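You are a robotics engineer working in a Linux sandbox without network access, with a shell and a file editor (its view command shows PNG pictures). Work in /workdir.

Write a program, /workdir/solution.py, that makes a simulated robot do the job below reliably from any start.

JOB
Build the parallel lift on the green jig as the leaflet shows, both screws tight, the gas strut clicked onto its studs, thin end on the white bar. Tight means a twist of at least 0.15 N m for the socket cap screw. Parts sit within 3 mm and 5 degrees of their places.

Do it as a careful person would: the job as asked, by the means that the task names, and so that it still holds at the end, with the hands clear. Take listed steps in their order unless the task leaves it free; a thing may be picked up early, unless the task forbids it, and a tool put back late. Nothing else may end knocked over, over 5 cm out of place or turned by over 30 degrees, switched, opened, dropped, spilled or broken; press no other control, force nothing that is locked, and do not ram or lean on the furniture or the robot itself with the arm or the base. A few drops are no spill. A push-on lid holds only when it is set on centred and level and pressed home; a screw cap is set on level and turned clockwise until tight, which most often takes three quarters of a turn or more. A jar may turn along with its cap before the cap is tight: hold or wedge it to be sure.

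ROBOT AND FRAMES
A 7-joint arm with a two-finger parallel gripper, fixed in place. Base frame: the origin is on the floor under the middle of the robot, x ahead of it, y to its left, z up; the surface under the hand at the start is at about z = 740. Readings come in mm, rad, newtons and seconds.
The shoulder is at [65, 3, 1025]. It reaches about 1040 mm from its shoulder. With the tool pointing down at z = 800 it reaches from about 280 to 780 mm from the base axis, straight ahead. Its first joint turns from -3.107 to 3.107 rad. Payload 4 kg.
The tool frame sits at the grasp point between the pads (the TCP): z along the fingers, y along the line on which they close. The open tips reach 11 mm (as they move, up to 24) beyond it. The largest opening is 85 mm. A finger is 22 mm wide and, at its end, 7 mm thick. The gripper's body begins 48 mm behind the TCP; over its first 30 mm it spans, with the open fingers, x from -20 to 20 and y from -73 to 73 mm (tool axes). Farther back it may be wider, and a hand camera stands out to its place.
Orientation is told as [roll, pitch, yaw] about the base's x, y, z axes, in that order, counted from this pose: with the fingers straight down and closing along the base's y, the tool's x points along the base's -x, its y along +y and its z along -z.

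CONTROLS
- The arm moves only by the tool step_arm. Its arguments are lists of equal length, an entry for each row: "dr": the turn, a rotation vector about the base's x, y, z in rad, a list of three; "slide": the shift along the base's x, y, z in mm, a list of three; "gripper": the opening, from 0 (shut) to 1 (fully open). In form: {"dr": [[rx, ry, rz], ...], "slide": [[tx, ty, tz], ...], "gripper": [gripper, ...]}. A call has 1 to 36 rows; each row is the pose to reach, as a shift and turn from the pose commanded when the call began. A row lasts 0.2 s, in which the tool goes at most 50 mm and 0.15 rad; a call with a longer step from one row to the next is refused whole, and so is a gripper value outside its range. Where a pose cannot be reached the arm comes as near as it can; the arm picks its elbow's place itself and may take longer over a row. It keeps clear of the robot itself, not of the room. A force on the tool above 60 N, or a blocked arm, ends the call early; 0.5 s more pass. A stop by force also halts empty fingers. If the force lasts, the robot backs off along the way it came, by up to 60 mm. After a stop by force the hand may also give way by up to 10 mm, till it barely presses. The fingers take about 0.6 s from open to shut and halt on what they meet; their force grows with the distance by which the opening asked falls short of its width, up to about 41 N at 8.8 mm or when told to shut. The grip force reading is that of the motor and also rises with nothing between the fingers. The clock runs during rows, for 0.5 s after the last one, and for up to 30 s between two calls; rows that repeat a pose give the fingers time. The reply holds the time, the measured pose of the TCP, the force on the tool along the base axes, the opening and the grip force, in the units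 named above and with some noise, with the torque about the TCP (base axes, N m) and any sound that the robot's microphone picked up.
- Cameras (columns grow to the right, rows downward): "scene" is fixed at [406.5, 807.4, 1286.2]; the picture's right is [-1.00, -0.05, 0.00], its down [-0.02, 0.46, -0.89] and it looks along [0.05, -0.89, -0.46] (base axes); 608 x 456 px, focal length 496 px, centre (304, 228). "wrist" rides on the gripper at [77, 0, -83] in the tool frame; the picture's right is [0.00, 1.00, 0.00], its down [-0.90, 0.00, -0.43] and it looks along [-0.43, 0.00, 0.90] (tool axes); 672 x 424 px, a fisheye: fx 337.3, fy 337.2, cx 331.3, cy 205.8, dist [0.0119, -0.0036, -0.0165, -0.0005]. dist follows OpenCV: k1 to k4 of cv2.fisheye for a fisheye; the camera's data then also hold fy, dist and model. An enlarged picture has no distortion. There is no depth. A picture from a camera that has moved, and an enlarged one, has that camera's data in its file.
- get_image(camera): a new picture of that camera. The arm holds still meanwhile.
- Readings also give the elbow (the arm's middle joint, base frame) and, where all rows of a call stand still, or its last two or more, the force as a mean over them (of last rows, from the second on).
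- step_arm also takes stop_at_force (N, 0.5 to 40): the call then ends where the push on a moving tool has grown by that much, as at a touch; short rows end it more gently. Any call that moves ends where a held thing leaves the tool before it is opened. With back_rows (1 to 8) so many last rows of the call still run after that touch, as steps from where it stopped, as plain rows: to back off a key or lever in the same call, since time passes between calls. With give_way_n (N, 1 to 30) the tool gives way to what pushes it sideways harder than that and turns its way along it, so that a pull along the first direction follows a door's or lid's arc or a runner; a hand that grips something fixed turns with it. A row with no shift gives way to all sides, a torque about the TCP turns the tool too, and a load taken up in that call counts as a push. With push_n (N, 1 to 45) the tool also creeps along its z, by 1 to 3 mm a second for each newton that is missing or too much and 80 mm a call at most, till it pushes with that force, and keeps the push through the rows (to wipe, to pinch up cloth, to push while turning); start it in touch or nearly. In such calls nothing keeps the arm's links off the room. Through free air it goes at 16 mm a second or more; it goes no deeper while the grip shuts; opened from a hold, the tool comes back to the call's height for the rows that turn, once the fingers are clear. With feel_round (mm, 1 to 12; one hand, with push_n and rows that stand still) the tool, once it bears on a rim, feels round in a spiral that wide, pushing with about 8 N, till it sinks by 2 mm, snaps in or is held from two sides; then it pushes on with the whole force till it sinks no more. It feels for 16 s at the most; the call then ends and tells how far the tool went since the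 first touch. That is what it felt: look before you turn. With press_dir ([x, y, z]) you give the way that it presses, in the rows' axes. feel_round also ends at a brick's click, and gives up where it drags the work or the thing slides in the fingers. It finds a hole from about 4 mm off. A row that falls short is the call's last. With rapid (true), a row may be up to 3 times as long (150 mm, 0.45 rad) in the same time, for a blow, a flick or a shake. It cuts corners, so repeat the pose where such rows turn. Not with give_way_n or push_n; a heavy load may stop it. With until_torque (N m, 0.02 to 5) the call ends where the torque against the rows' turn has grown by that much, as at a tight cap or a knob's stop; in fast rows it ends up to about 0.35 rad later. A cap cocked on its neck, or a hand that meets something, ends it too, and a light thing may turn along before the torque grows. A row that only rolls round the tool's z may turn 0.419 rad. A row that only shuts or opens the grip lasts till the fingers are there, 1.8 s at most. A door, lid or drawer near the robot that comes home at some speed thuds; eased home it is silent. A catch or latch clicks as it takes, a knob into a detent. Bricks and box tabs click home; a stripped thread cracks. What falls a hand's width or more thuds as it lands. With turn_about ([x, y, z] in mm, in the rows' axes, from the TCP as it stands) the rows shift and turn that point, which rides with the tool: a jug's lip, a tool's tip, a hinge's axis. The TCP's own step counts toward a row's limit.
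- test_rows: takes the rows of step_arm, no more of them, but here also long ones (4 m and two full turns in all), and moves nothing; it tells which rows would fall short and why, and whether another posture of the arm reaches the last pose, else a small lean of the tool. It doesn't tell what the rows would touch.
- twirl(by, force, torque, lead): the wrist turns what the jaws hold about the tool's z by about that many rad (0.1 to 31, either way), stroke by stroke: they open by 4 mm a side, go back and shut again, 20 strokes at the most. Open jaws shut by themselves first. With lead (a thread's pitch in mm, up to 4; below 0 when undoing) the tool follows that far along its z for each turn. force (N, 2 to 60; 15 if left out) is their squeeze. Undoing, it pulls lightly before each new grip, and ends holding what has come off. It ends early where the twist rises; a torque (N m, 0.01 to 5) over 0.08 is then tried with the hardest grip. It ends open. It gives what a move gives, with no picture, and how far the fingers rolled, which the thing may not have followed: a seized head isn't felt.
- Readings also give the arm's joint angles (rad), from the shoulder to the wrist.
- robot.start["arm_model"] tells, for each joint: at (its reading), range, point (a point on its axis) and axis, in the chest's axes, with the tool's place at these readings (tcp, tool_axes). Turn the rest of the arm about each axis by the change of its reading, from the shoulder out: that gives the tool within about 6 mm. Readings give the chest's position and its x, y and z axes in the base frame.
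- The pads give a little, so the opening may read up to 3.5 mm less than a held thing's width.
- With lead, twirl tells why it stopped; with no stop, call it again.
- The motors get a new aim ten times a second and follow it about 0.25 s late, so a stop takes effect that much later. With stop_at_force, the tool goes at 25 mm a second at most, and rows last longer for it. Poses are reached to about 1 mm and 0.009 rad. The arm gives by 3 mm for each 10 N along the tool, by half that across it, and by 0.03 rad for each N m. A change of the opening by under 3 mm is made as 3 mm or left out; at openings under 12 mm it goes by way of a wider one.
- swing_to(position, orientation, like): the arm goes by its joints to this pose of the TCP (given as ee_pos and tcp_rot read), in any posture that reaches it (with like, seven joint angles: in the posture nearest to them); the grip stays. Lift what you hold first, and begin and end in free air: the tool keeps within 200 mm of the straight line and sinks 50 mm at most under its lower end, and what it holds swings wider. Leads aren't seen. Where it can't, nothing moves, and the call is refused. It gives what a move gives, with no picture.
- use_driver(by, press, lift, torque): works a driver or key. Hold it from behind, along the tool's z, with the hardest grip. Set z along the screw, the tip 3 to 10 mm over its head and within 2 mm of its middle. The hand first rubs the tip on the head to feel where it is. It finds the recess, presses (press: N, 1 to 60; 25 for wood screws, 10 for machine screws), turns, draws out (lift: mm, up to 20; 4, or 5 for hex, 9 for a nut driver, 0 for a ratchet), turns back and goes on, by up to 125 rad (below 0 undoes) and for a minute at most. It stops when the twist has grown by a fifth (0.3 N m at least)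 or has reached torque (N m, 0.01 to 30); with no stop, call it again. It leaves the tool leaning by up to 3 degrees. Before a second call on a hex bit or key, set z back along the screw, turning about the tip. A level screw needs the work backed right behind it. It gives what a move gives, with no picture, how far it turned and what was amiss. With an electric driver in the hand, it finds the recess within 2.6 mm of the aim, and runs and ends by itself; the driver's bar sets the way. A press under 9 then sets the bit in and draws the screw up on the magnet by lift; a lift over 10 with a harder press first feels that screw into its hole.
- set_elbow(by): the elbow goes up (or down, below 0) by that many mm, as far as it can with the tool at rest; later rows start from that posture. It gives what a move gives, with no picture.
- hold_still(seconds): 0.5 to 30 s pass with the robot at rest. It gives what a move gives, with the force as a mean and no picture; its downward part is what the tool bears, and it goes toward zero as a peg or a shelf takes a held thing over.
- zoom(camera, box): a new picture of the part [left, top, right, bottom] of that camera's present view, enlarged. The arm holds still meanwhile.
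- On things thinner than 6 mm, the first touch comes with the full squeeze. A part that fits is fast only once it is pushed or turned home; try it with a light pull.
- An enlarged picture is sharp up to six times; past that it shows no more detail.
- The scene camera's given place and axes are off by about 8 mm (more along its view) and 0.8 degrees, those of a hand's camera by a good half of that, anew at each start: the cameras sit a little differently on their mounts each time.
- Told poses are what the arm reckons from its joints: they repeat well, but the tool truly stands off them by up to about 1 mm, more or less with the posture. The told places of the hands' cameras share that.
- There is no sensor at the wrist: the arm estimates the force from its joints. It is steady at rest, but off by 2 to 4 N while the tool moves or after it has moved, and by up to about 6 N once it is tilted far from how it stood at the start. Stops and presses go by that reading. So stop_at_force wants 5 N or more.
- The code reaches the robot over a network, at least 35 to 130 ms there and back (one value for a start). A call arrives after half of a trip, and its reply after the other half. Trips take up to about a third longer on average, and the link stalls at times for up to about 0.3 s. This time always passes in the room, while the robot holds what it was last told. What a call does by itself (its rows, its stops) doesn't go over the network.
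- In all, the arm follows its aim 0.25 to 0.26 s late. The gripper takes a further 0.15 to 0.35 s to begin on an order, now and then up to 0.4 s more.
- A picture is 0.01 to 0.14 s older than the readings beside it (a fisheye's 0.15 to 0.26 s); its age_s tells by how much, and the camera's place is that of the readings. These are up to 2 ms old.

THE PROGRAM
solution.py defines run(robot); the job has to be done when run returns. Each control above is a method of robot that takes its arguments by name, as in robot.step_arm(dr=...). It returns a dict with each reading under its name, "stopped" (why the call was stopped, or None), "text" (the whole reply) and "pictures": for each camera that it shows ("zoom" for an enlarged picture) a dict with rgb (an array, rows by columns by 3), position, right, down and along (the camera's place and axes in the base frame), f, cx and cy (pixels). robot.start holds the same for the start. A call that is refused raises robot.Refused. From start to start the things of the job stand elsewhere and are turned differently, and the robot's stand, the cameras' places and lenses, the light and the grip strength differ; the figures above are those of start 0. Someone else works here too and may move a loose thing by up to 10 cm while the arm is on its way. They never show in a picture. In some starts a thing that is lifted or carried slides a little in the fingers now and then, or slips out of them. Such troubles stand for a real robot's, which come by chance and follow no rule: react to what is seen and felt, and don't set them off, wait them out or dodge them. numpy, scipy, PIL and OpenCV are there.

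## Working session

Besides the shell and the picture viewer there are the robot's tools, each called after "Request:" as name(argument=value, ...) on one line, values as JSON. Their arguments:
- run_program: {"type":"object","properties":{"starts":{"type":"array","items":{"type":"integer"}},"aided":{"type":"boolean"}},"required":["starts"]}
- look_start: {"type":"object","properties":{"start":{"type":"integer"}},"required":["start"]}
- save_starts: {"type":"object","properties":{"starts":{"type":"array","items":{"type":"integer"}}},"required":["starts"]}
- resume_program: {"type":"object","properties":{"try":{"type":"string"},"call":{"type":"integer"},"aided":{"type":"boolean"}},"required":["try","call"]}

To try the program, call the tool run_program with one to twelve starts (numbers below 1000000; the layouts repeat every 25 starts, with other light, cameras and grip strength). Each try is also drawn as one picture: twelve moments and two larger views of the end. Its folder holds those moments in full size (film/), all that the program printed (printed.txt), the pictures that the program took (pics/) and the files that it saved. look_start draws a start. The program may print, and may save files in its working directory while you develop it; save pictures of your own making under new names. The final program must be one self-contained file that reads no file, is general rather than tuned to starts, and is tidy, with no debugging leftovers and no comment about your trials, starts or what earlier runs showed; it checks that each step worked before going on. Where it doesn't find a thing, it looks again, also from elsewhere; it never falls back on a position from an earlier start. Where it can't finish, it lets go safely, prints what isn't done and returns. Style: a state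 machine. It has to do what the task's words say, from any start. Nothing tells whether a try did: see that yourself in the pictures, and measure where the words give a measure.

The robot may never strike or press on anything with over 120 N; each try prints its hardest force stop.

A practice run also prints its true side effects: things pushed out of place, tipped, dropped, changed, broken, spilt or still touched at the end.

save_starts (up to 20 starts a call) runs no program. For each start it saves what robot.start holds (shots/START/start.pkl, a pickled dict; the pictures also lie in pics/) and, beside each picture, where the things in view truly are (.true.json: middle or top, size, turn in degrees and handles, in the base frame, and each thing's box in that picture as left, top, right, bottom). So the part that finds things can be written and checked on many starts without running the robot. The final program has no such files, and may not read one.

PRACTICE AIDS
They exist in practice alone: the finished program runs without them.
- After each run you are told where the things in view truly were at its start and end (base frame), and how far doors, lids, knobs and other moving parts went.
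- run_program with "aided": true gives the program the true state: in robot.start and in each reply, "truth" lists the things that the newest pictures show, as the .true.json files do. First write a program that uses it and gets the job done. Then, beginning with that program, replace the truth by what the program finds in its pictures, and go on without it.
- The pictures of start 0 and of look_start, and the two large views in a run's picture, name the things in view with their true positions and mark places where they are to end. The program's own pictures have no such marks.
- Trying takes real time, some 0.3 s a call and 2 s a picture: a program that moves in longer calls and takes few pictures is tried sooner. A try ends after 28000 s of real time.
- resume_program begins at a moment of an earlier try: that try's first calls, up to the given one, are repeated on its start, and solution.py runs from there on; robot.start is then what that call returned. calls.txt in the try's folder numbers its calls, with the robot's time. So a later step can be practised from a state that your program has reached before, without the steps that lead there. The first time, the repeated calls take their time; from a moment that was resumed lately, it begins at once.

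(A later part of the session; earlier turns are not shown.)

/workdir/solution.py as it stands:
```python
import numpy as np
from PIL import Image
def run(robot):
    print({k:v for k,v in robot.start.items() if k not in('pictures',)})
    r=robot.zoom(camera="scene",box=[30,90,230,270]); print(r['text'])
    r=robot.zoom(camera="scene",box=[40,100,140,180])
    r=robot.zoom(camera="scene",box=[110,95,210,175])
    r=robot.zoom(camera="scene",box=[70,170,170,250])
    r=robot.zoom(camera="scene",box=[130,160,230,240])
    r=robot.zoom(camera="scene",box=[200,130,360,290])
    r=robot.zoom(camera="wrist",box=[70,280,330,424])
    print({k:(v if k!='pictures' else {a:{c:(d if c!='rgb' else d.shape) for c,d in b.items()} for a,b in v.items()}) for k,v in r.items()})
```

View /tmp/a.png

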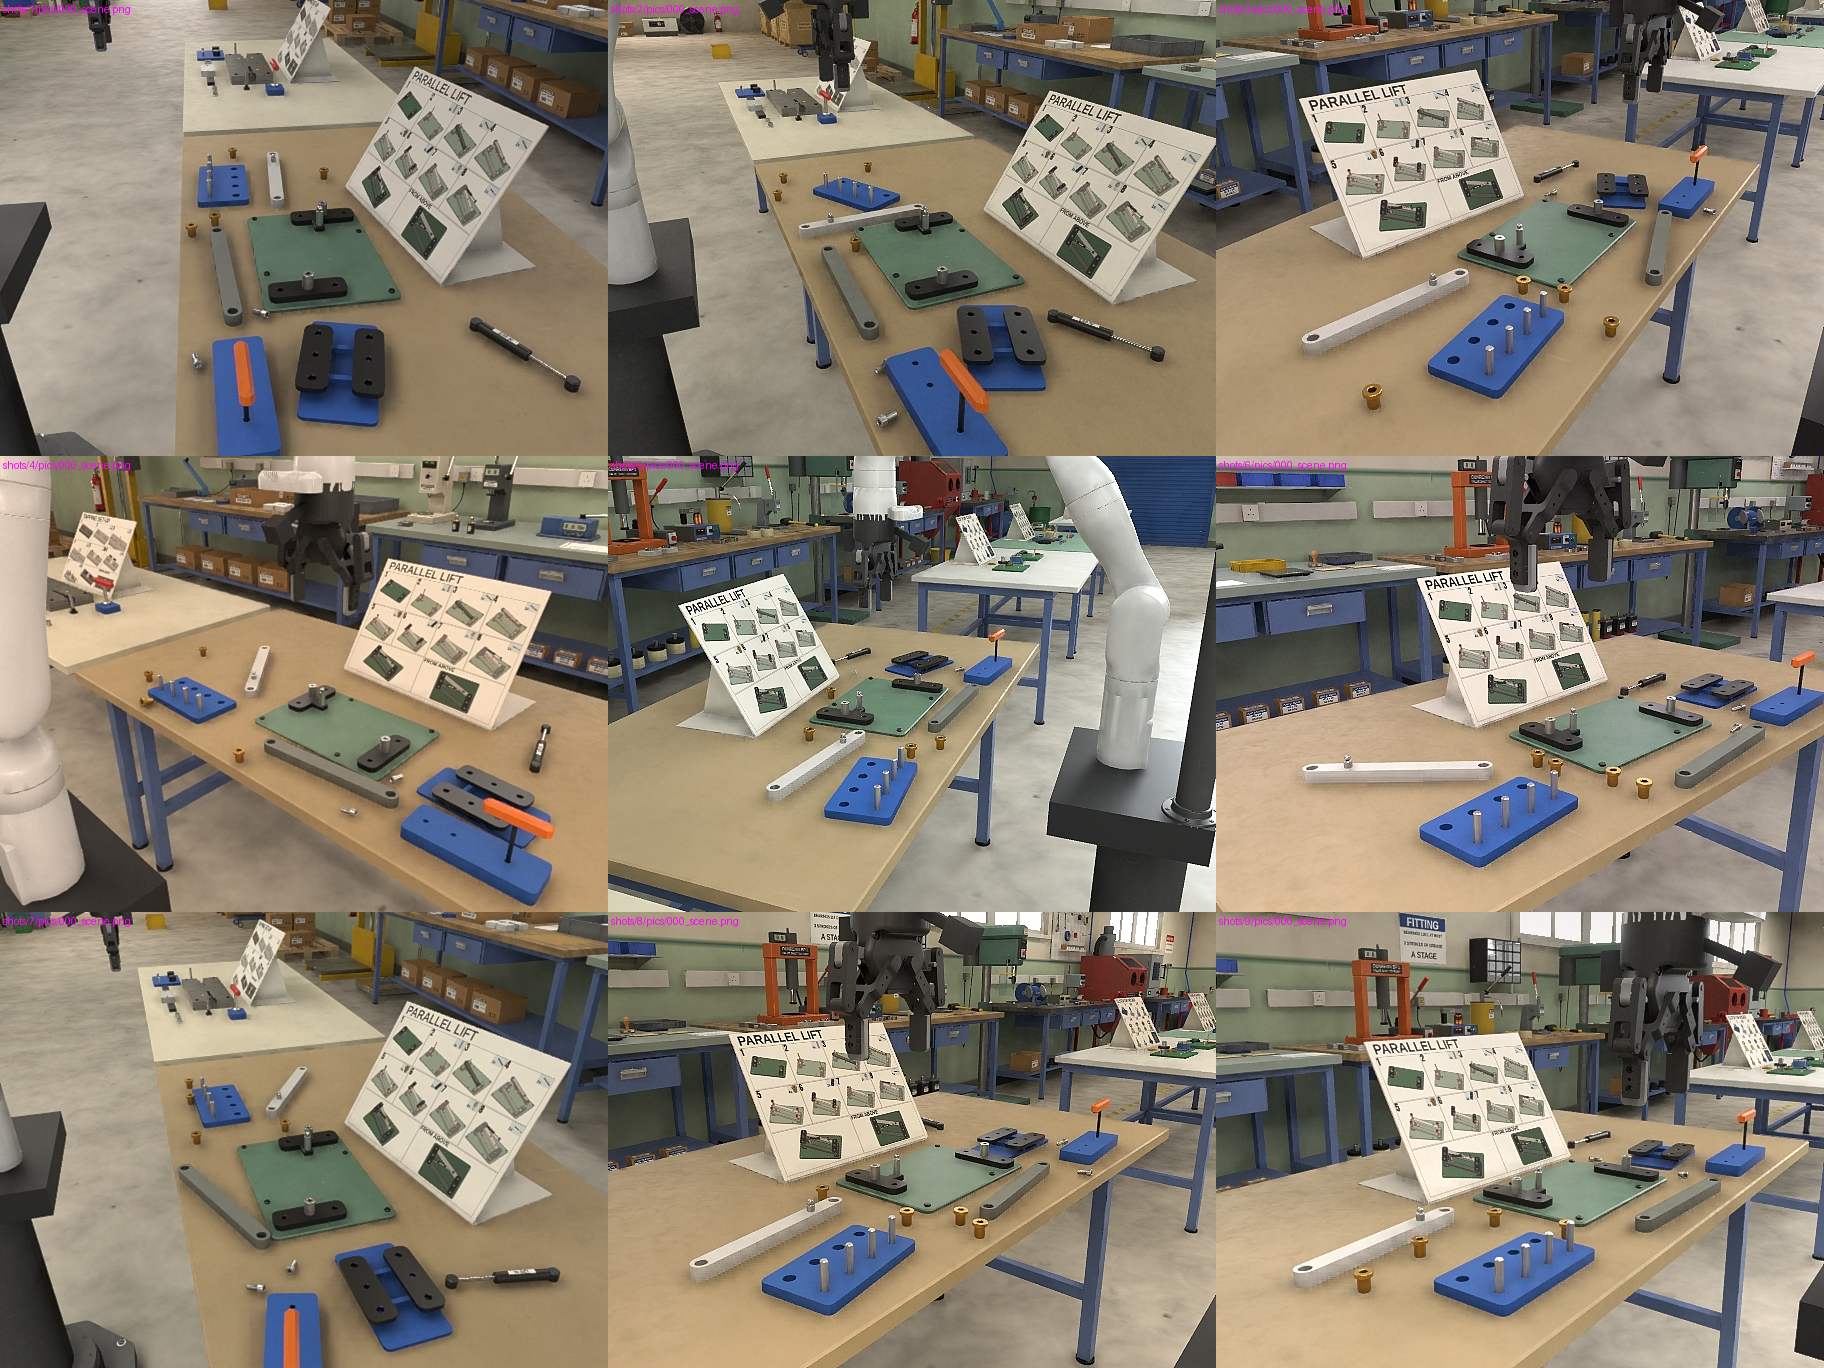

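```bash
cd /workdir; python3 - <<'E'
import pickle,json
ab={'ground pivot dowel':'dowel','flanged bush':'bush','plain lift bar':'plain','studded lift bar':'stud','lift side plate':'plate','socket cap screw':'screw','short gas strut':'strut','pin and bush board':'board'}
for s in range(20):
    T={}
    for c in('scene','wrist'):
        for t in json.load(open(f'shots/{s}/pics/000_{c}.true.json'))['things']:
            T[(t['name'],tuple(t['centre']))]=t
    L={}
    for (n,c),t in T.items():
        if n=='ground pivot dowel' and not t['tilt']: continue
        L.setdefault(ab.get(n,n),[]).append('(%d,%d,%d y%d%s)'%(*c,t['yaw'],' t%d'%t['tilt'] if t['tilt'] else ''))
    print(s,' '.join(k+':'+''.join(v) for k,v in sorted(L.items())))
E
```

```text
0 board:(461,130,747 y-86) bush:(686,-3,753 y-159)(401,275,753 y113)(378,-45,753 y-4)(419,-20,753 y174) plain:(418,-200,750 y-90) plate:(572,-500,760 y-14)(642,-518,760 y-14) screw:(380,-375,745 y148 t81)(436,-399,745 y-163 t81) strut:(612,-373,749 y0) stud:(696,156,760 y54)
1 board:(544,231,747 y-92) bush:(783,242,753 y157)(580,413,753 y-53)(473,13,753 y-55)(519,49,753 y106) plain:(527,-137,750 y-87) plate:(637,-389,760 y-17)(705,-410,760 y-17) screw:(477,-352,745 y159 t81)(576,-261,745 y-167 t81) strut:(926,-416,749 y-63) stud:(666,246,760 y85)
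2 bush:(401,364,753 y-65)(634,364,753 y135)(465,-75,753 y179)(367,246,753 y-124) plain:(407,-212,750 y-91) plate:(537,-423,760 y-22)(604,-450,760 y-22) screw:(398,-423,745 y143 t81)(371,-512,745 y-38 t81) strut:(724,-481,749 y-59) stud:(519,39,760 y-177)
3 board:(543,283,747 y-87) bush:(422,180,753 y136)(522,134,753 y34)(590,146,753 y-64)(605,467,753 y-165) plain:(457,-124,750 y105) plate:(596,-369,760 y25)(662,-338,760 y25) screw:(424,-340,745 y-82 t81)(758,-249,745 y106 t81) strut:(815,-387,749 y-100) stud:(725,302,760 y-104)
4 bush:(425,341,750 y45 t79)(690,486,753 y-127)(420,19,753 y131)(498,450,753 y135) plain:(497,-127,750 y-85) plate:(567,-366,760 y-4)(639,-370,760 y-4) screw:(567,-229,745 y52 t81)(440,-223,745 y154 t81) strut:(836,-377,749 y13) stud:(714,288,760 y-140) t-handle hex key:(488,-459,795 y-88)
5 board:(449,288,747 y-83) bush:(657,138,753 y-97)(437,138,753 y-170)(398,80,753 y-18)(731,-98,753 y162) plain:(430,-133,750 y-93) plate:(586,-407,760 y-21)(653,-432,760 y-21) screw:(504,-416,745 y109 t81)(761,-293,745 y-6 t81) strut:(831,-414,749 y74) stud:(579,236,760 y-97)
6 board:(535,214,747 y-83) bush:(585,61,753 y-63)(629,57,753 y-2)(504,24,753 y-114)(449,21,753 y-99) plain:(442,-184,750 y-86) plate:(597,-490,760 y3)(669,-487,760 y3) screw:(546,-420,745 y124 t81)(491,-311,745 y150 t81) strut:(775,-420,749 y94) stud:(744,242,760 y49)
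7 board:(534,122,747 y-89) bush:(458,-40,753 y-27)(468,163,753 y-76)(477,264,753 y-76)(654,-44,753 y139) plain:(468,-286,750 y-68) plate:(630,-567,760 y1)(702,-566,760 y1) screw:(546,-477,745 y115 t81)(483,-504,745 y-157 t81) strut:(835,-596,749 y168) stud:(715,149,760 y-123)
8 board:(563,273,747 y-81) bush:(765,125,753 y12)(477,74,753 y118)(588,111,753 y3)(525,54,753 y90) plain:(523,-127,750 y-83) plate:(646,-380,760 y0)(718,-381,760 y0) screw:(597,-467,745 y127 t81)(470,-298,745 y-54 t81) strut:(969,-412,749 y-12) stud:(702,275,760 y-84)
9 board:(465,345,747 y-90) bush:(597,229,753 y-129)(606,379,753 y-62)(583,492,753 y-49)(482,206,753 y33) plain:(402,-24,750 y87) plate:(535,-323,760 y6)(606,-316,760 y6) screw:(669,-204,745 y-75 t81)(474,-200,745 y-100 t81) strut:(774,-361,749 y86) stud:(664,391,760 y-87)
10 board:(478,340,747 y-94) bush:(497,187,753 y135)(695,133,753 y17)(406,187,753 y-24)(449,-1,753 y-10) plain:(380,-15,750 y97) plate:(539,-350,760 y0)(611,-350,760 y0) screw:(665,-285,745 y151 t81)(418,-239,745 y151 t81) strut:(731,-290,749 y-102) stud:(637,312,760 y-111)
11 board:(476,43,747 y-90) bush:(453,-116,753 y-164)(435,165,753 y44)(603,149,753 y-120)(376,-227,753 y66) plain:(433,-294,750 y-86) plate:(534,-646,760 y9)(605,-635,760 y9) screw:(518,-500,745 y134 t81)(447,-484,745 y-61 t81) strut:(798,-578,749 y-168) stud:(734,67,760 y-64)
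12 board:(530,186,747 y-87) bush:(667,249,753 y-72)(519,45,753 y-104)(508,402,753 y89)(440,97,753 y-162) plain:(446,-133,750 y-85) plate:(571,-443,760 y6)(643,-435,760 y6) screw:(480,-316,745 y86 t81)(729,-353,745 y11 t81) strut:(759,-517,749 y-98) stud:(745,186,760 y-100)
13 board:(343,442,747 y-90) bush:(355,635,753 y121)(694,388,753 y-30)(429,559,753 y102)(587,358,753 y124) plain:(323,134,750 y-103) plate:(411,-205,760 y5)(483,-199,760 y5) screw:(600,-113,745 y-165 t81)(272,-186,745 y142 t81) strut:(671,-266,749 y-106) stud:(475,425,760 y-90)
14 board:(532,304,747 y-85) bush:(553,381,756 y-85)(630,174,753 y14)(503,150,753 y97)(791,291,753 y47) plain:(511,-46,750 y92) plate:(623,-333,760 y-5)(695,-338,760 y-5) screw:(455,-235,745 y-109 t76)(461,-358,745 y175 t81) strut:(869,-294,749 y32) stud:(682,349,760 y-85)
15 bush:(494,222,753 y-156)(666,229,753 y-40)(379,315,753 y-107)(610,209,753 y8) plain:(416,21,750 y-102) plate:(539,-300,760 y0)(611,-300,760 y0) screw:(833,-306,745 y35 t81)(484,-222,745 y135 t81) strut:(687,-294,749 y-84) stud:(652,417,760 y67) t-handle hex key:(428,-419,795 y-97)
16 board:(531,218,747 y-90) bush:(691,223,753 y101)(435,313,753 y166)(728,57,753 y82)(494,17,753 y68) plain:(448,-161,750 y-96) plate:(589,-450,760 y0)(661,-450,760 y0) screw:(514,-50,745 y-63 t81)(474,-343,745 y169 t81) strut:(870,-377,749 y70) stud:(624,183,760 y-92)
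17 board:(415,295,747 y-90) bush:(362,82,753 y-93)(623,164,753 y36)(337,281,753 y-163)(335,368,753 y92) plain:(372,-111,750 y-85) plate:(465,-377,760 y2)(537,-374,760 y2) screw:(696,-159,745 y10 t81)(491,-235,745 y173 t81) strut:(714,-390,749 y-80) stud:(620,332,760 y123)
18 bush:(540,139,753 y-16)(476,8,753 y-68)(636,123,753 y-93)(770,120,753 y79) plain:(529,-50,750 y88) plate:(639,-400,760 y0)(711,-400,760 y0) screw:(594,-438,745 y62 t81)(786,-356,745 y-115 t81) strut:(896,-376,749 y126) stud:(687,211,760 y88)
19 board:(515,345,747 y-90) bush:(644,349,753 y41)(659,538,753 y-26)(566,564,753 y-117)(416,380,753 y-147) plain:(469,17,750 y-88) plate:(571,-285,760 y-1)(643,-287,760 y-1) screw:(483,-171,745 y-77 t81)(428,-378,745 y150 t81) strut:(729,-284,749 y-63) stud:(618,205,760 y3)
```

```bash
cd /workdir; mkdir -p dev; cat > dev/base.py <<'E'
import numpy as np, cv2, pickle
from scipy.spatial.transform import Rotation as Rot
R0=np.diag([-1.,1.,-1.])
def rpy2R(r): return Rot.from_euler('xyz',r).as_matrix()@R0
def R2rpy(R): return Rot.from_matrix(R@R0.T).as_euler('xyz')
def rv(v): return Rot.from_rotvec(v).as_matrix()
def logR(R): return Rot.from_matrix(R).as_rotvec()
def backproj(pic,uv,z):
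    d=ray(pic,uv); p=np.array(pic['position']); return p+d*(z-p[2])/d[2]
def ray(pic,uv):
    x=(uv[0]-pic['cx'])/pic['f']; y=(uv[1]-pic['cy'])/pic.get('fy',pic['f'])
    if 'dist' in pic:
        td=np.hypot(x,y); t=td; k=pic['dist']
        for _ in range(20): t=td/(1+k[0]*t**2+k[1]*t**4+k[2]*t**6+k[3]*t**8)
        s=np.tan(t)/max(td,1e-9); x*=s;y*=s
    return np.array(pic['along'])+x*np.array(pic['right'])+y*np.array(pic['down'])
def proj(pic,P):
    d=np.asarray(P,float)-np.array(pic['position'])
    x=d@np.array(pic['right']);y=d@np.array(pic['down']);z=d@np.array(pic['along'])
    if 'dist' in pic:
        r=np.hypot(x,y);t=np.arctan2(r,z);k=pic['dist']
        s=t*(1+k[0]*t**2+k[1]*t**4+k[2]*t**6+k[3]*t**8)/np.maximum(r,1e-9)
    else: s=1/z
    return np.stack([pic['cx']+pic['f']*x*s,pic['cy']+pic.get('fy',pic['f'])*y*s],-1)
class Arm:
    def __init__(s,robot):
        s.r=robot; s.take(robot.start); s.p=s.mp.copy(); s.R=s.mR.copy(); s.g=min(1,robot.start['width']/85)
    def take(s,o):
        s.o=o; s.mp=np.array(o['ee_pos']); s.mR=rpy2R(o['tcp_rot']); return o
    def move(s,p=None,R=None,g=None,v=45,w=0.14,hold=0,**kw):
        p=s.p if p is None else np.array(p,float); R=s.R if R is None else R
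        if g is not None: s.g=g
        d=p-s.p; r=logR(R@s.R.T)
        n=max(1,int(np.ceil(max(np.linalg.norm(d)/v,np.linalg.norm(r)/w))))
        m=int(np.ceil(n/(36-hold))); k=int(np.ceil(n/m))
        for j in range(m):
            fr=[(i+1)/k/m for i in range(k)]+([1/m]*hold if j==m-1 else [])
            o=s.take(s.r.step_arm(dr=[(r*f).tolist() for f in fr],slide=[(d*f).tolist() for f in fr],gripper=[s.g]*len(fr),**kw))
            if o['stopped']:
                s.p=s.mp.copy(); s.R=s.mR.copy(); return o
        s.p=p.copy(); s.R=R.copy(); return o
    def swing(s,p,R,like=None):
        kw={} if like is None else {'like':list(like)}
        o=s.take(s.r.swing_to(position=list(map(float,p)),orientation=R2rpy(R).tolist(),**kw)); s.p=np.array(p,float); s.R=R.copy(); return o
E
cat dev/base.py > solution.py; cat >> solution.py <<'E'
def run(robot):
    A=Arm(robot)
    sc=robot.start['pictures']['scene']
    a=backproj(sc,(30+292/3.04,90+448/2.53),740); 
    x0=30+100-304/2.53; 
    a=backproj(sc,(x0+292/2.53,90+448/2.53),740); b=backproj(sc,(x0+512/2.53,90+262/2.53),740); print(a,b)
    c=(a+b)/2
    o=A.move([c[0]-220,c[1],1020],rpy2R([0,-0.3,0])); print(o['text']); print(o.keys())
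    o=robot.get_image(camera='wrist'); print(o['text'])
    for bx in ([200,40,470,290],[220,60,340,180],[330,60,450,180],[220,150,340,270],[330,150,450,270]):
        o=robot.zoom(camera='wrist',box=bx); print(o['text'])
E
```

```text
(no output)
```

Request:
run_program(starts=[0])

```text
start 0: the program ran to its end; ended at 2 s after 7 calls; force stops 0; side effects: none; picture: runs/003_start0/film.png
truly, at the start (base frame, mm): ground pivot dowel middle [428.0, 203.0, 769.0], turned -86.0 degrees; flanged bush middle [686.0, -3.0, 753.0], turned -159.0 degrees; ground pivot dowel middle [432.0, 153.0, 769.0], turned -86.0 degrees; flanged bush middle [401.0, 275.0, 753.0], turned 113.0 degrees; ground pivot dowel middle [435.0, 103.0, 769.0], turned -86.0 degrees; flanged bush middle [378.0, -45.0, 753.0], turned -4.0 degrees; ground pivot dowel middle [439.0, 53.0, 769.0], turned -86.0 degrees; flanged bush middle [419.0, -20.0, 753.0], turned 174.0 degrees; plain lift bar middle [418.0, -200.0, 750.0], turned -90.0 degrees; studded lift bar middle [696.0, 156.0, 760.0], turned 54.0 degrees; lift side plate middle [572.0, -500.0, 760.0], turned -14.0 degrees; lift side plate middle [642.0, -518.0, 760.0], turned -14.0 degrees; socket cap screw middle [380.0, -375.0, 745.0], turned 148.0 degrees; socket cap screw middle [436.0, -399.0, 745.0], turned -163.0 degrees; short gas strut middle [612.0, -373.0, 749.0], turned 0.0 degrees; pin and bush board middle [461.0, 130.0, 747.0], turned -86.0 degrees
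truly, at the end (base frame, mm): ground pivot dowel middle [428.0, 203.0, 769.0], turned -86.0 degrees; flanged bush middle [686.0, -3.0, 753.0], turned -159.0 degrees; ground pivot dowel middle [432.0, 153.0, 769.0], turned -86.0 degrees; flanged bush middle [401.0, 275.0, 753.0], turned 113.0 degrees; ground pivot dowel middle [435.0, 103.0, 769.0], turned -86.0 degrees; flanged bush middle [378.0, -45.0, 753.0], turned -4.0 degrees; ground pivot dowel middle [439.0, 53.0, 769.0], turned -86.0 degrees; flanged bush middle [419.0, -20.0, 753.0], turned 174.0 degrees; plain lift bar middle [418.0, -200.0, 750.0], turned -90.0 degrees; studded lift bar middle [696.0, 156.0, 760.0], turned 54.0 degrees; lift side plate middle [572.0, -500.0, 760.0], turned -14.0 degrees; lift side plate middle [642.0, -518.0, 760.0], turned -14.0 degrees; socket cap screw middle [380.0, -375.0, 745.0], turned 148.0 degrees; socket cap screw middle [436.0, -399.0, 745.0], turned -163.0 degrees; short gas strut middle [612.0, -373.0, 749.0], turned 0.0 degrees; lift leaflet middle [886.0, -278.0, 873.0], turned -102.0 degrees
[825.47590277 -50.51176906 740.        ] [ 728.75083686 -441.18020635  740.        ]
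clock: 1.8
ee_pos: [557.3, -245.8, 1020.1]
tcp_rot: [-0.002, -0.298, 0.005]
wrist_force: [-2.9, -1.8, -0.3]
ft_torque: [0.18, -0.35, 0.03]
width: 85.2
finger_force: 0.0
joint angles: [1.864, -1.023, 1.403, 1.468, 1.117, 1.48, 2.859]
elbow: [172.9, -338.2, 1248.9]
joints allow a turn about the tool's z of: [6.283, -0.175]
chest position: [-0.0, -0.1, 1024.8]
chest axes: [[1.0, -0.0001, 0.0], [0.0001, 1.0, 0.0], [0.0, 0.0, 1.0]]
dict_keys(['stopped', 'text', 'clock', 'ee_pos', 'tcp_rot', 'wrist_force', 'ft_torque', 'width', 'finger_force', 'joint angles', 'elbow', "joints allow a turn about the tool's z of", 'chest position', 'chest axes', 'pictures'])
taken
2.15 times; it has an f, cx and cy of its own
4.95 times; it has an f, cx and cy of its own
4.92 times; it has an f, cx and cy of its own
5.35 times; it has an f, cx and cy of its own
5.31 times; it has an f, cx and cy of its own
```

```bash
cd /workdir; ls runs runs/003_start0/pics
```

```text
runs:
002_start0
003_start0

runs/003_start0/pics:
000_scene.json
000_scene.png
000_wrist.json
000_wrist.png
002_wrist.json
002_wrist.png
003_zoom.json
003_zoom.png
004_zoom.json
004_zoom.png
005_zoom.json
005_zoom.png
006_zoom.json
006_zoom.png
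007_zoom.json
007_zoom.png
```

View /workdir/runs/003_start0/pics/002_wrist.png

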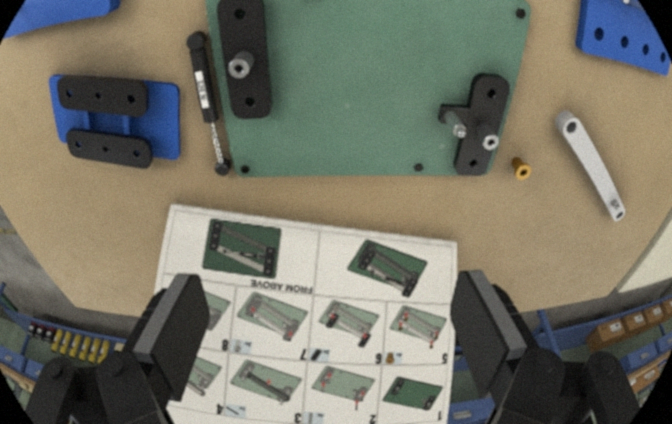

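```bash
cd /workdir; cat dev/base.py > solution.py; cat >> solution.py <<'E'
def run(robot):
    A=Arm(robot)
    R=rpy2R([0,-0.8,-0.1]); cam=np.array([570,-225,1040.])
    o=A.move(cam-R@np.array([77,0,-83.]),R); print(o['text'])
    o=robot.get_image(camera='wrist'); pic=o['pictures']['wrist']
    c=np.array([886,-278,873.]); u=np.array([np.cos(np.radians(-102)),np.sin(np.radians(-102)),0]); n=np.array([-u[1],u[0],0]); up=n*np.cos(1.0)+np.array([0,0,np.sin(1.0)])
    P=[c+u*a+up*b for b in (70,-25) for a in (-150,-50,50,150)]+[c+u*a-up*115 for a in(-100,100)]
    for p in P:
        q=proj(pic,p); h=56
        o=robot.zoom(camera='wrist',box=[int(max(0,q[0]-h)),int(max(0,q[1]-h)),int(min(672,q[0]+h)),int(min(424,q[1]+h))]); print(q,o['text'])
E
```

```text
(no output)
```

Request:
run_program(starts=[0])

```text
start 0: the program ran to its end; ended at 3 s after 12 calls; force stops 0; side effects: none; picture: runs/004_start0/film.png
truly, at the start (base frame, mm): ground pivot dowel middle [428.0, 203.0, 769.0], turned -86.0 degrees; flanged bush middle [686.0, -3.0, 753.0], turned -159.0 degrees; ground pivot dowel middle [432.0, 153.0, 769.0], turned -86.0 degrees; flanged bush middle [401.0, 275.0, 753.0], turned 113.0 degrees; ground pivot dowel middle [435.0, 103.0, 769.0], turned -86.0 degrees; flanged bush middle [378.0, -45.0, 753.0], turned -4.0 degrees; ground pivot dowel middle [439.0, 53.0, 769.0], turned -86.0 degrees; flanged bush middle [419.0, -20.0, 753.0], turned 174.0 degrees; plain lift bar middle [418.0, -200.0, 750.0], turned -90.0 degrees; studded lift bar middle [696.0, 156.0, 760.0], turned 54.0 degrees; lift side plate middle [572.0, -500.0, 760.0], turned -14.0 degrees; lift side plate middle [642.0, -518.0, 760.0], turned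 -14.0 degrees; socket cap screw middle [380.0, -375.0, 745.0], turned 148.0 degrees; socket cap screw middle [436.0, -399.0, 745.0], turned -163.0 degrees; short gas strut middle [612.0, -373.0, 749.0], turned 0.0 degrees; pin and bush board middle [461.0, 130.0, 747.0], turned -86.0 degrees
truly, at the end (base frame, mm): ground pivot dowel middle [428.0, 203.0, 769.0], turned -86.0 degrees; flanged bush middle [686.0, -3.0, 753.0], turned -159.0 degrees; ground pivot dowel middle [432.0, 153.0, 769.0], turned -86.0 degrees; flanged bush middle [401.0, 275.0, 753.0], turned 113.0 degrees; ground pivot dowel middle [435.0, 103.0, 769.0], turned -86.0 degrees; flanged bush middle [378.0, -45.0, 753.0], turned -4.0 degrees; ground pivot dowel middle [439.0, 53.0, 769.0], turned -86.0 degrees; flanged bush middle [419.0, -20.0, 753.0], turned 174.0 degrees; plain lift bar middle [418.0, -200.0, 750.0], turned -90.0 degrees; studded lift bar middle [696.0, 156.0, 760.0], turned 54.0 degrees; lift side plate middle [572.0, -500.0, 760.0], turned -14.0 degrees; lift side plate middle [642.0, -518.0, 760.0], turned -14.0 degrees; socket cap screw middle [380.0, -375.0, 745.0], turned 148.0 degrees; socket cap screw middle [436.0, -399.0, 745.0], turned -163.0 degrees; short gas strut middle [612.0, -373.0, 749.0], turned 0.0 degrees; lift leaflet middle [886.0, -278.0, 873.0], turned -102.0 degrees
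clock: 2.1
ee_pos: [682.6, -235.9, 1037.5]
tcp_rot: [-0.002, -0.799, -0.098]
wrist_force: [-2.1, -1.9, -0.9]
ft_torque: [0.03, -0.16, 0.18]
width: 85.2
finger_force: 0.0
joint angles: [1.866, -1.052, 1.485, 1.66, 1.504, 0.923, 2.48]
elbow: [175.9, -344.2, 1238.9]
joints allow a turn about the tool's z of: [6.283, -0.524]
chest position: [-0.0, -0.1, 1024.8]
chest axes: [[1.0, 0.0, 0.0], [0.0, 1.0, 0.0], [0.0, 0.0, 1.0]]
[435.31047582 221.55026255] 5.29 times; it has an f, cx and cy of its own
[352.79643174 219.21188955] 5.84 times; it has an f, cx and cy of its own
[263.05190248 216.10906445] 5.63 times; it has an f, cx and cy of its own
[177.38197453 212.59279941] 4.67 times; it has an f, cx and cy of its own
[444.80878565 141.34879308] 4.95 times; it has an f, cx and cy of its own
[359.18050019 133.82149608] 5.54 times; it has an f, cx and cy of its own
[265.19922819 129.09385585] 5.34 times; it has an f, cx and cy of its own
[175.67997994 128.08112799] 4.25 times; it has an f, cx and cy of its own
[409.04091869  57.1885789 ] 4.36 times; it has an f, cx and cy of its own
[223.70221152  45.2862113 ] 4.38 times; it has an f, cx and cy of its own
```

```bash
cd /workdir; python3 - <<'E'
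from PIL import Image
import glob
f=sorted(glob.glob('runs/004_start0/pics/*zoom.png'))
print(f)
def m(fs,out,c):
    M=Image.new('RGB',(672*c,672*((len(fs)+c-1)//c)))
    for k,x in enumerate(fs): M.paste(Image.open(x).rotate(180),(672*(k%c),672*(k//c)))
    M.save(out)
m(f[:4],'/tmp/a.png',2);m(f[4:8],'/tmp/b.png',2);m(f[8:],'/tmp/c.png',2)
E
```

```text
['runs/004_start0/pics/003_zoom.png', 'runs/004_start0/pics/004_zoom.png', 'runs/004_start0/pics/005_zoom.png', 'runs/004_start0/pics/006_zoom.png', 'runs/004_start0/pics/007_zoom.png', 'runs/004_start0/pics/008_zoom.png', 'runs/004_start0/pics/009_zoom.png', 'runs/004_start0/pics/010_zoom.png', 'runs/004_start0/pics/011_zoom.png', 'runs/004_start0/pics/012_zoom.png']
```

View /tmp/a.png

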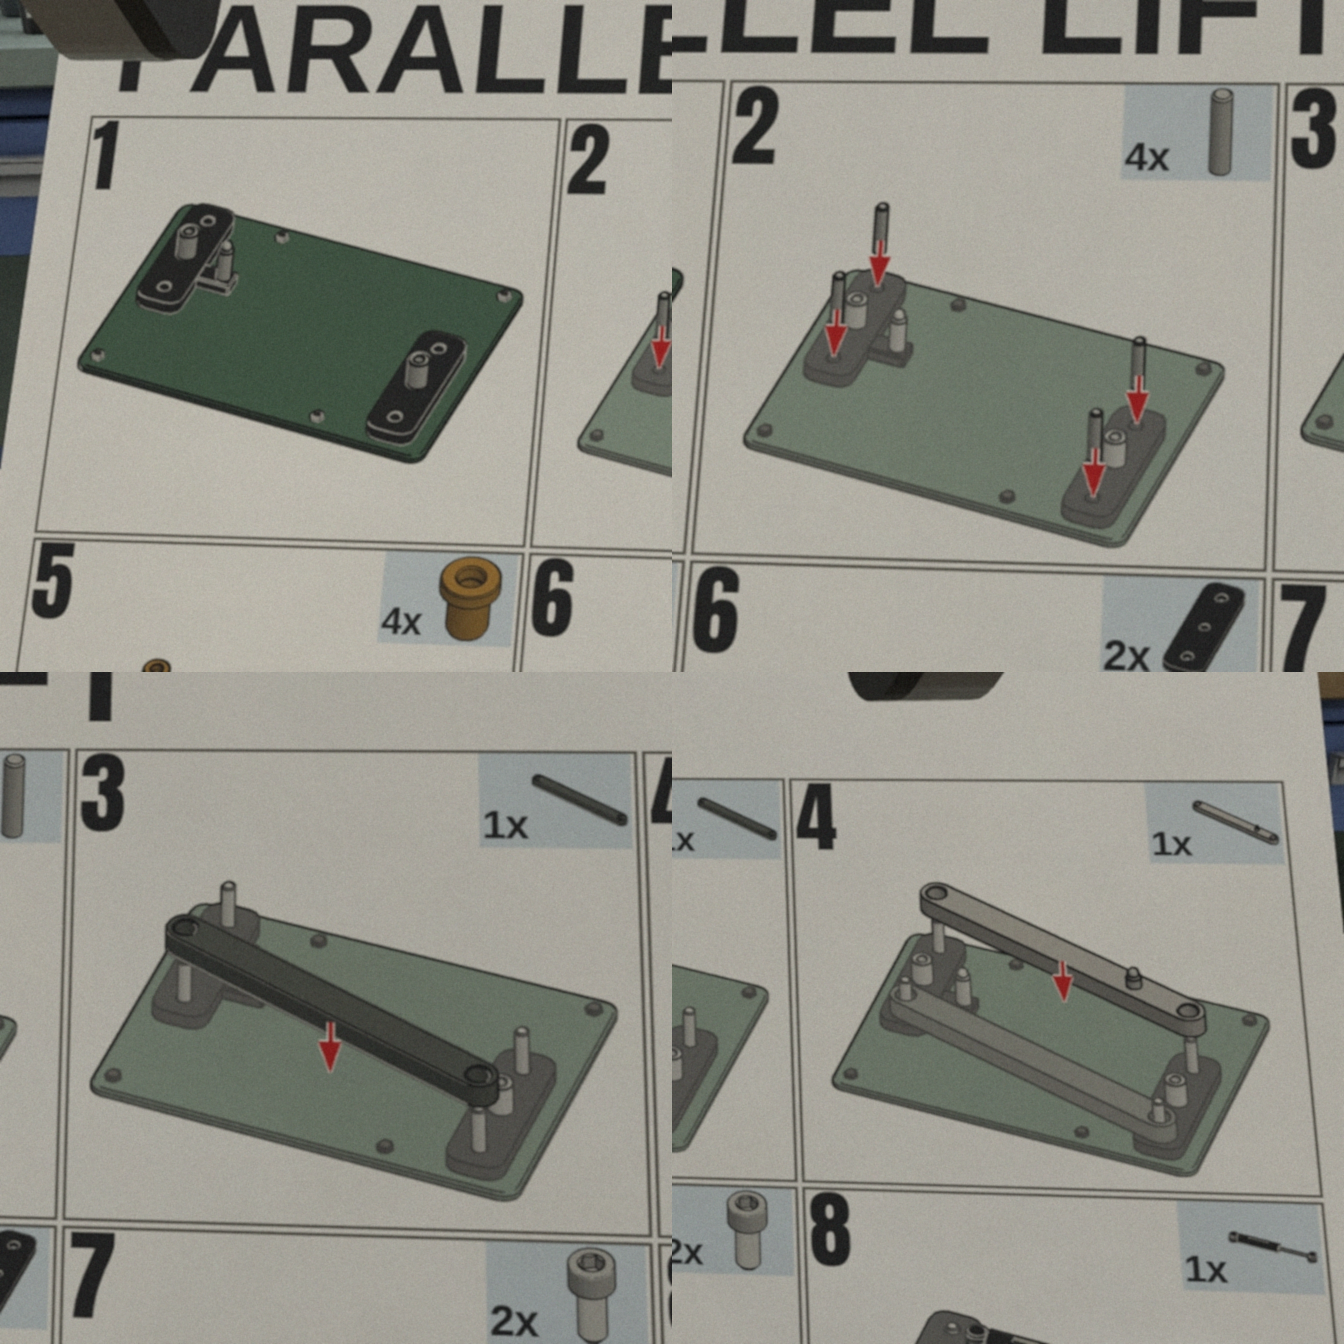

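View /tmp/b.png

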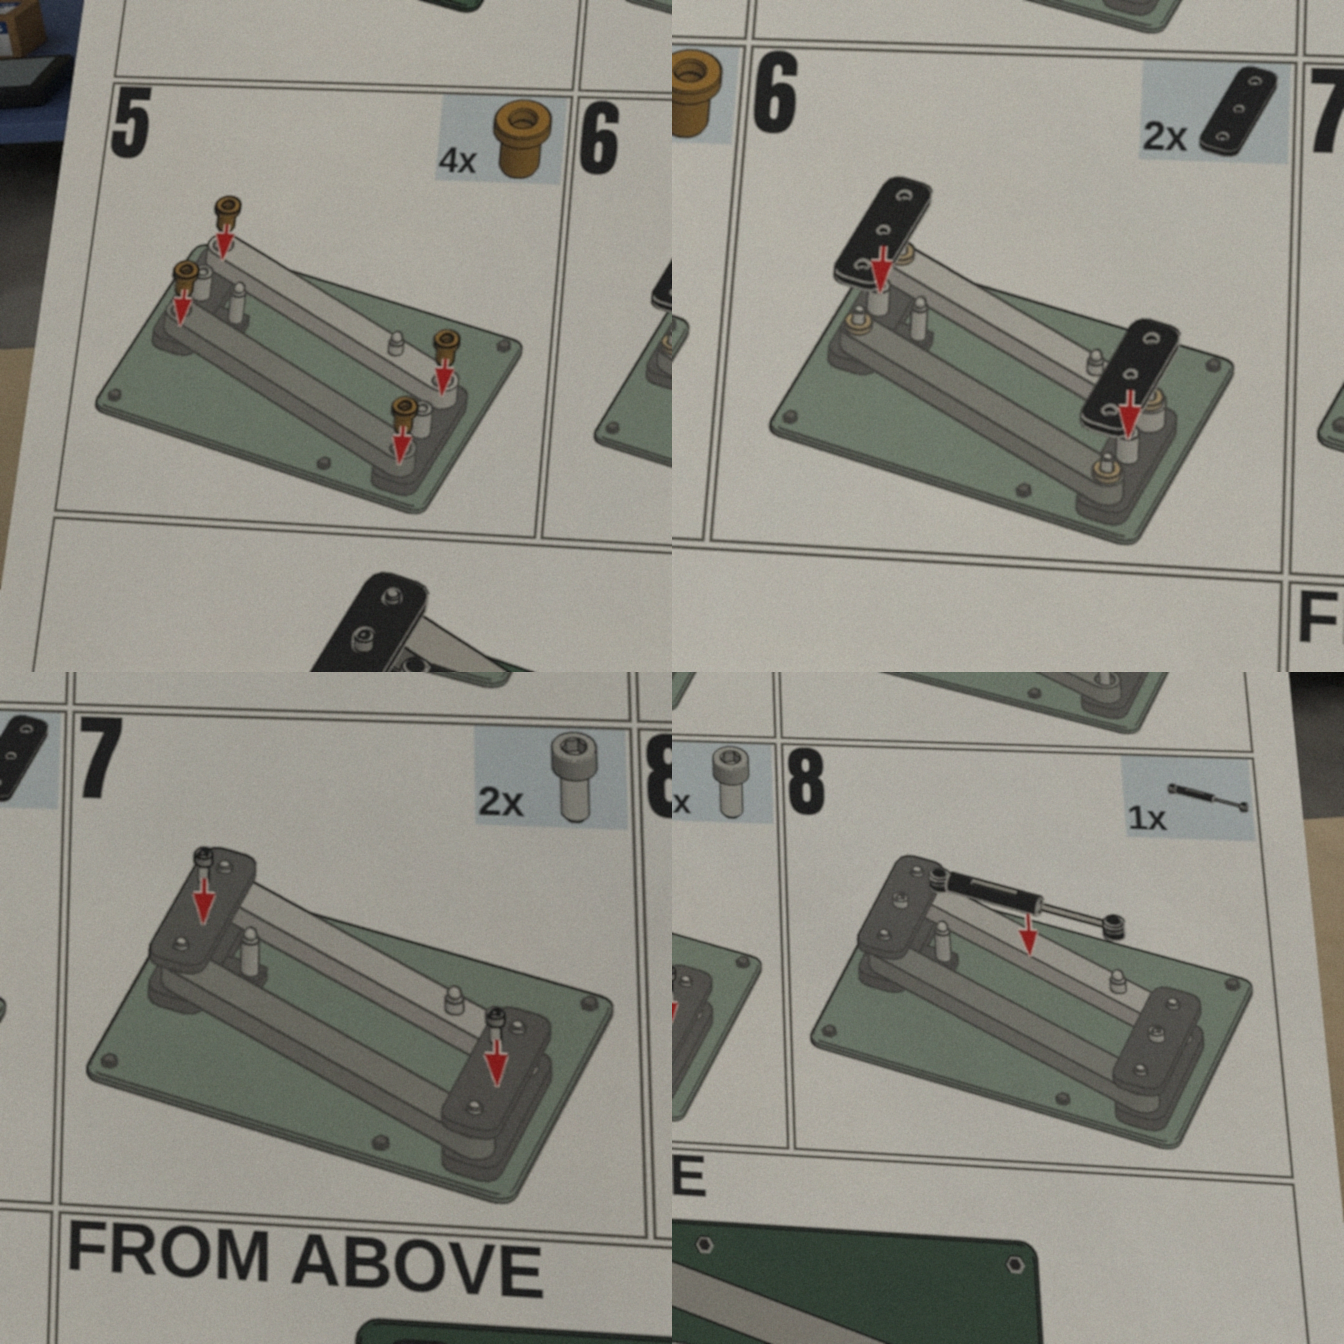

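View /tmp/c.png

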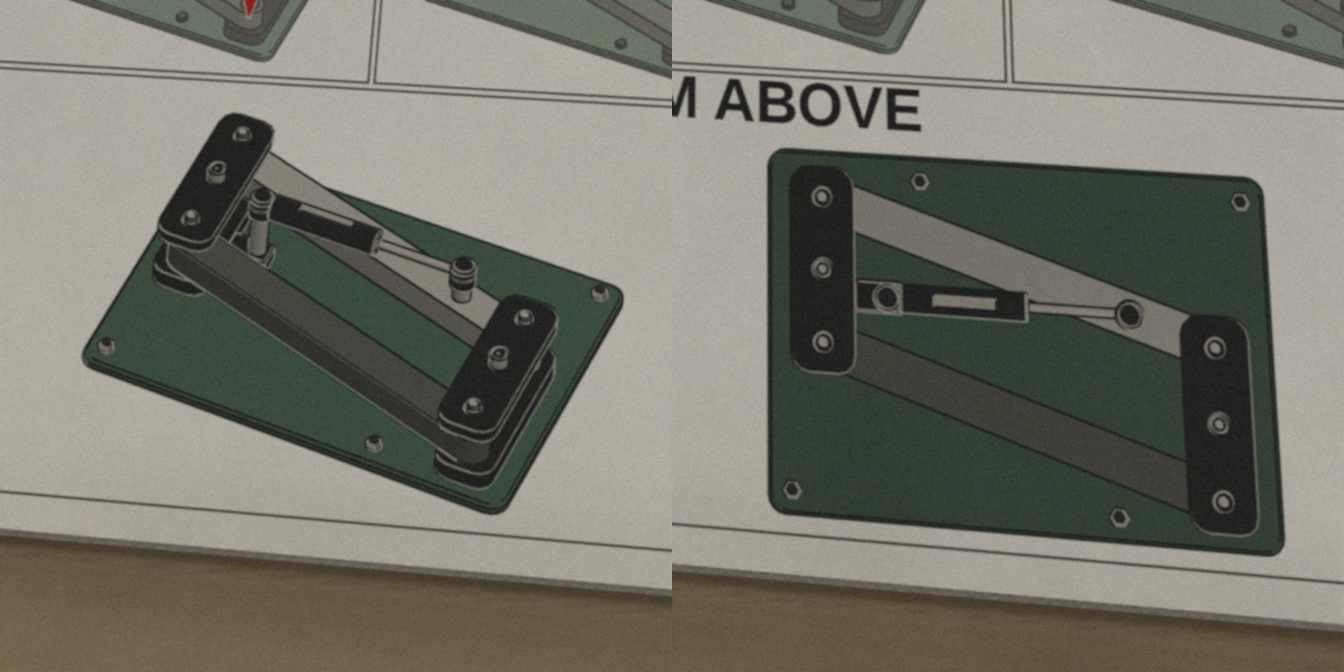

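```bash
cd /workdir
python3 - <<'E'
import pickle,numpy as np
from scipy.spatial.transform import Rotation as Rot
np.set_printoptions(precision=4,suppress=True,linewidth=150)
for s in (0,1,5):
    d=pickle.load(open(f'/workdir/shots/{s}/start.pkl','rb')); m=d['arm_model']
    at=np.array(m['at']);P=np.array(m['point']);A=np.array(m['axis']);A/=np.linalg.norm(A,axis=1)[:,None]
    R=np.eye(3);t=np.zeros(3);P0=[];A0=[]
    for i in range(7):
        P0.append(R@P[i]+t);A0.append(R@A[i])
        Ri=Rot.from_rotvec(A[i]*(0-at[i])).as_matrix(); t=R@(P[i]-Ri@P[i])+t; R=R@Ri
    print(np.c_[P0,A0]); print(R@m['tcp']+t, R@np.array(m['tool_axes']).T); print(d.keys())
E
```

```text
[[  60.        0.     -128.4       0.        0.        1.    ]
 [  59.9632   -5.385     0.        0.0001    1.        0.    ]
 [  59.958   -11.7715  210.3572    0.0001    0.0001   -1.    ]
 [  59.929    -5.4229  420.7345    0.0001    1.        0.    ]
 [  59.9235    0.9688  629.2115    0.0001    0.0001   -1.    ]
 [  59.9008    1.1183  735.0877    0.0001    1.        0.0001]
 [  59.8645    1.3218  902.5879    0.0001    0.0001   -1.    ]]
[  59.8782    1.3097 1044.5883] [[-1.      0.     -0.0001]
 [ 0.     -1.     -0.0001]
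 [-0.0002 -0.0001  1.    ]]
dict_keys(['stopped', 'text', 'clock', 'ee_pos', 'tcp_rot', 'wrist_force', 'ft_torque', 'width', 'finger_force', 'joint angles', 'elbow', 'chest position', 'chest axes', 'pictures', 'arm_model'])
[[  60.        0.     -128.4       0.        0.        1.    ]
 [  60.0119   -5.4203    0.       -0.0001    1.        0.    ]
 [  59.9992  -11.7102  210.3336   -0.       -0.       -1.    ]
 [  60.0565   -5.3969  420.7996   -0.0001    1.        0.    ]
 [  60.0587    0.9589  629.2148   -0.        0.       -1.    ]
 [  60.1456    1.1557  735.1061    0.        1.       -0.    ]
 [  60.1171    1.3396  902.5063   -0.0001    0.       -1.    ]]
[  60.1177    1.3675 1044.6063] [[-1.     -0.0001  0.0001]
 [ 0.0001 -1.     -0.    ]
 [ 0.0001 -0.      1.    ]]
dict_keys(['stopped', 'text', 'clock', 'ee_pos', 'tcp_rot', 'wrist_force', 'ft_torque', 'width', 'finger_force', 'joint angles', 'elbow', 'chest position', 'chest axes', 'pictures', 'arm_model'])
[[  60.        0.     -128.4       0.        0.        1.    ]
 [  60.0068   -5.3759    0.       -0.0001    1.        0.    ]
 [  60.0307  -11.6992  210.3827   -0.        0.       -1.    ]
 [  59.954    -5.2852  420.7672   -0.0001    1.       -0.    ]
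 [  59.9304    1.0635  629.2416   -0.       -0.0001   -1.    ]
 [  60.0219    1.2371  735.0952   -0.        1.       -0.0001]
 [  59.9885    1.3996  902.4952   -0.0001   -0.0001   -1.    ]]
[  59.9589    1.367  1044.5952] [[-1.      0.0001  0.0001]
 [-0.0001 -1.      0.0001]
 [ 0.0001  0.0001  1.    ]]
dict_keys(['stopped', 'text', 'clock', 'ee_pos', 'tcp_rot', 'wrist_force', 'ft_torque', 'width', 'finger_force', 'joint angles', 'elbow', 'chest position', 'chest axes', 'pictures', 'arm_model'])
```

```bash
cd /workdir; cat >> dev/base.py <<'E'
def loadpic(f):
    import json
    from PIL import Image
    d=json.load(open(f[:-4]+'.json')); d={k:(np.array(v) if isinstance(v,list) else v) for k,v in d.items()}; d['rgb']=np.array(Image.open(f).convert('RGB')); return d
def down(yaw): return rpy2R([0,0,yaw])
CAM=np.array([77,0,-83.]); CAX=np.array([-0.43,0,0.903])
def zoom_at(robot,pic,P,h=56):
    q=proj(pic,P); q=np.clip(q,[h,h],[672-h,424-h])
    return robot.zoom(camera='wrist',box=[int(q[0]-h),int(q[1]-h),int(q[0]+h),int(q[1]+h)])
E
python3 - <<'E'
import sys; sys.path.insert(0,'dev')
from base import *
p=loadpic('runs/003_start0/pics/002_wrist.png')
for uv,z in [((250,101),758),((240,14),758),((240,66),783),((488,91),758),((474,163),758),((490,142),783),((459,130),800)]: print(backproj(p,uv,z).round(1))
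E
cat dev/base.py > solution.py; cat >> solution.py <<'E'
def run(robot):
    A=Arm(robot)
    o=A.swing([450,-100,1100],down(np.pi),like=[-0.2,0.3,0,1.5,0,1.3,0]); print(o['text'])
    def view(T,d,yaw,tilt=0.,hs=(),g=None):
        R=rv(down(yaw)[:,1]*tilt)@down(yaw)
        o=A.move(np.array(T)-d*(R@CAX)-R@CAM,R,hold=2,g=g); print(T,d,yaw,np.round(A.mp-A.p,1),logR(A.mR@A.R.T).round(3),o['joint angles'],o['stopped'])
        pic=robot.get_image(camera='wrist')['pictures']['wrist']
        for P,h in hs: zoom_at(robot,pic,P,h)
    L=[640,-70,770];Rr=[550,-315,770]; c=[595,-192,760]
    for yaw in (np.pi,np.pi/2+.2,np.pi*1.5-.2,np.pi):
        view(c,330,yaw,hs=[(L,85),(Rr,85)])
    view(L,230,np.pi,hs=[(L,110),(L,56)])
    view(Rr,230,np.pi,hs=[(Rr,110)])
    for T,d,h in (([612,-373,749],240,130),([607,-509,760],260,110),([408,-387,745],230,70),([400,-32,753],230,70),([433,128,780],260,130),([696,156,760],330,160),([418,-200,750],330,160),([430,-560,790],330,120)):
        view(T,d,np.pi,hs=[(T,h)])
E
```

```text
[ 604.8 -331.4  758. ]
[ 512.5 -331.4  758. ]
[ 557.1 -330.   783. ]
[585.5 -81.  758. ]
[680.5 -74.  758. ]
[634.5 -75.8 783. ]
[ 612.8 -123.3  800. ]
```

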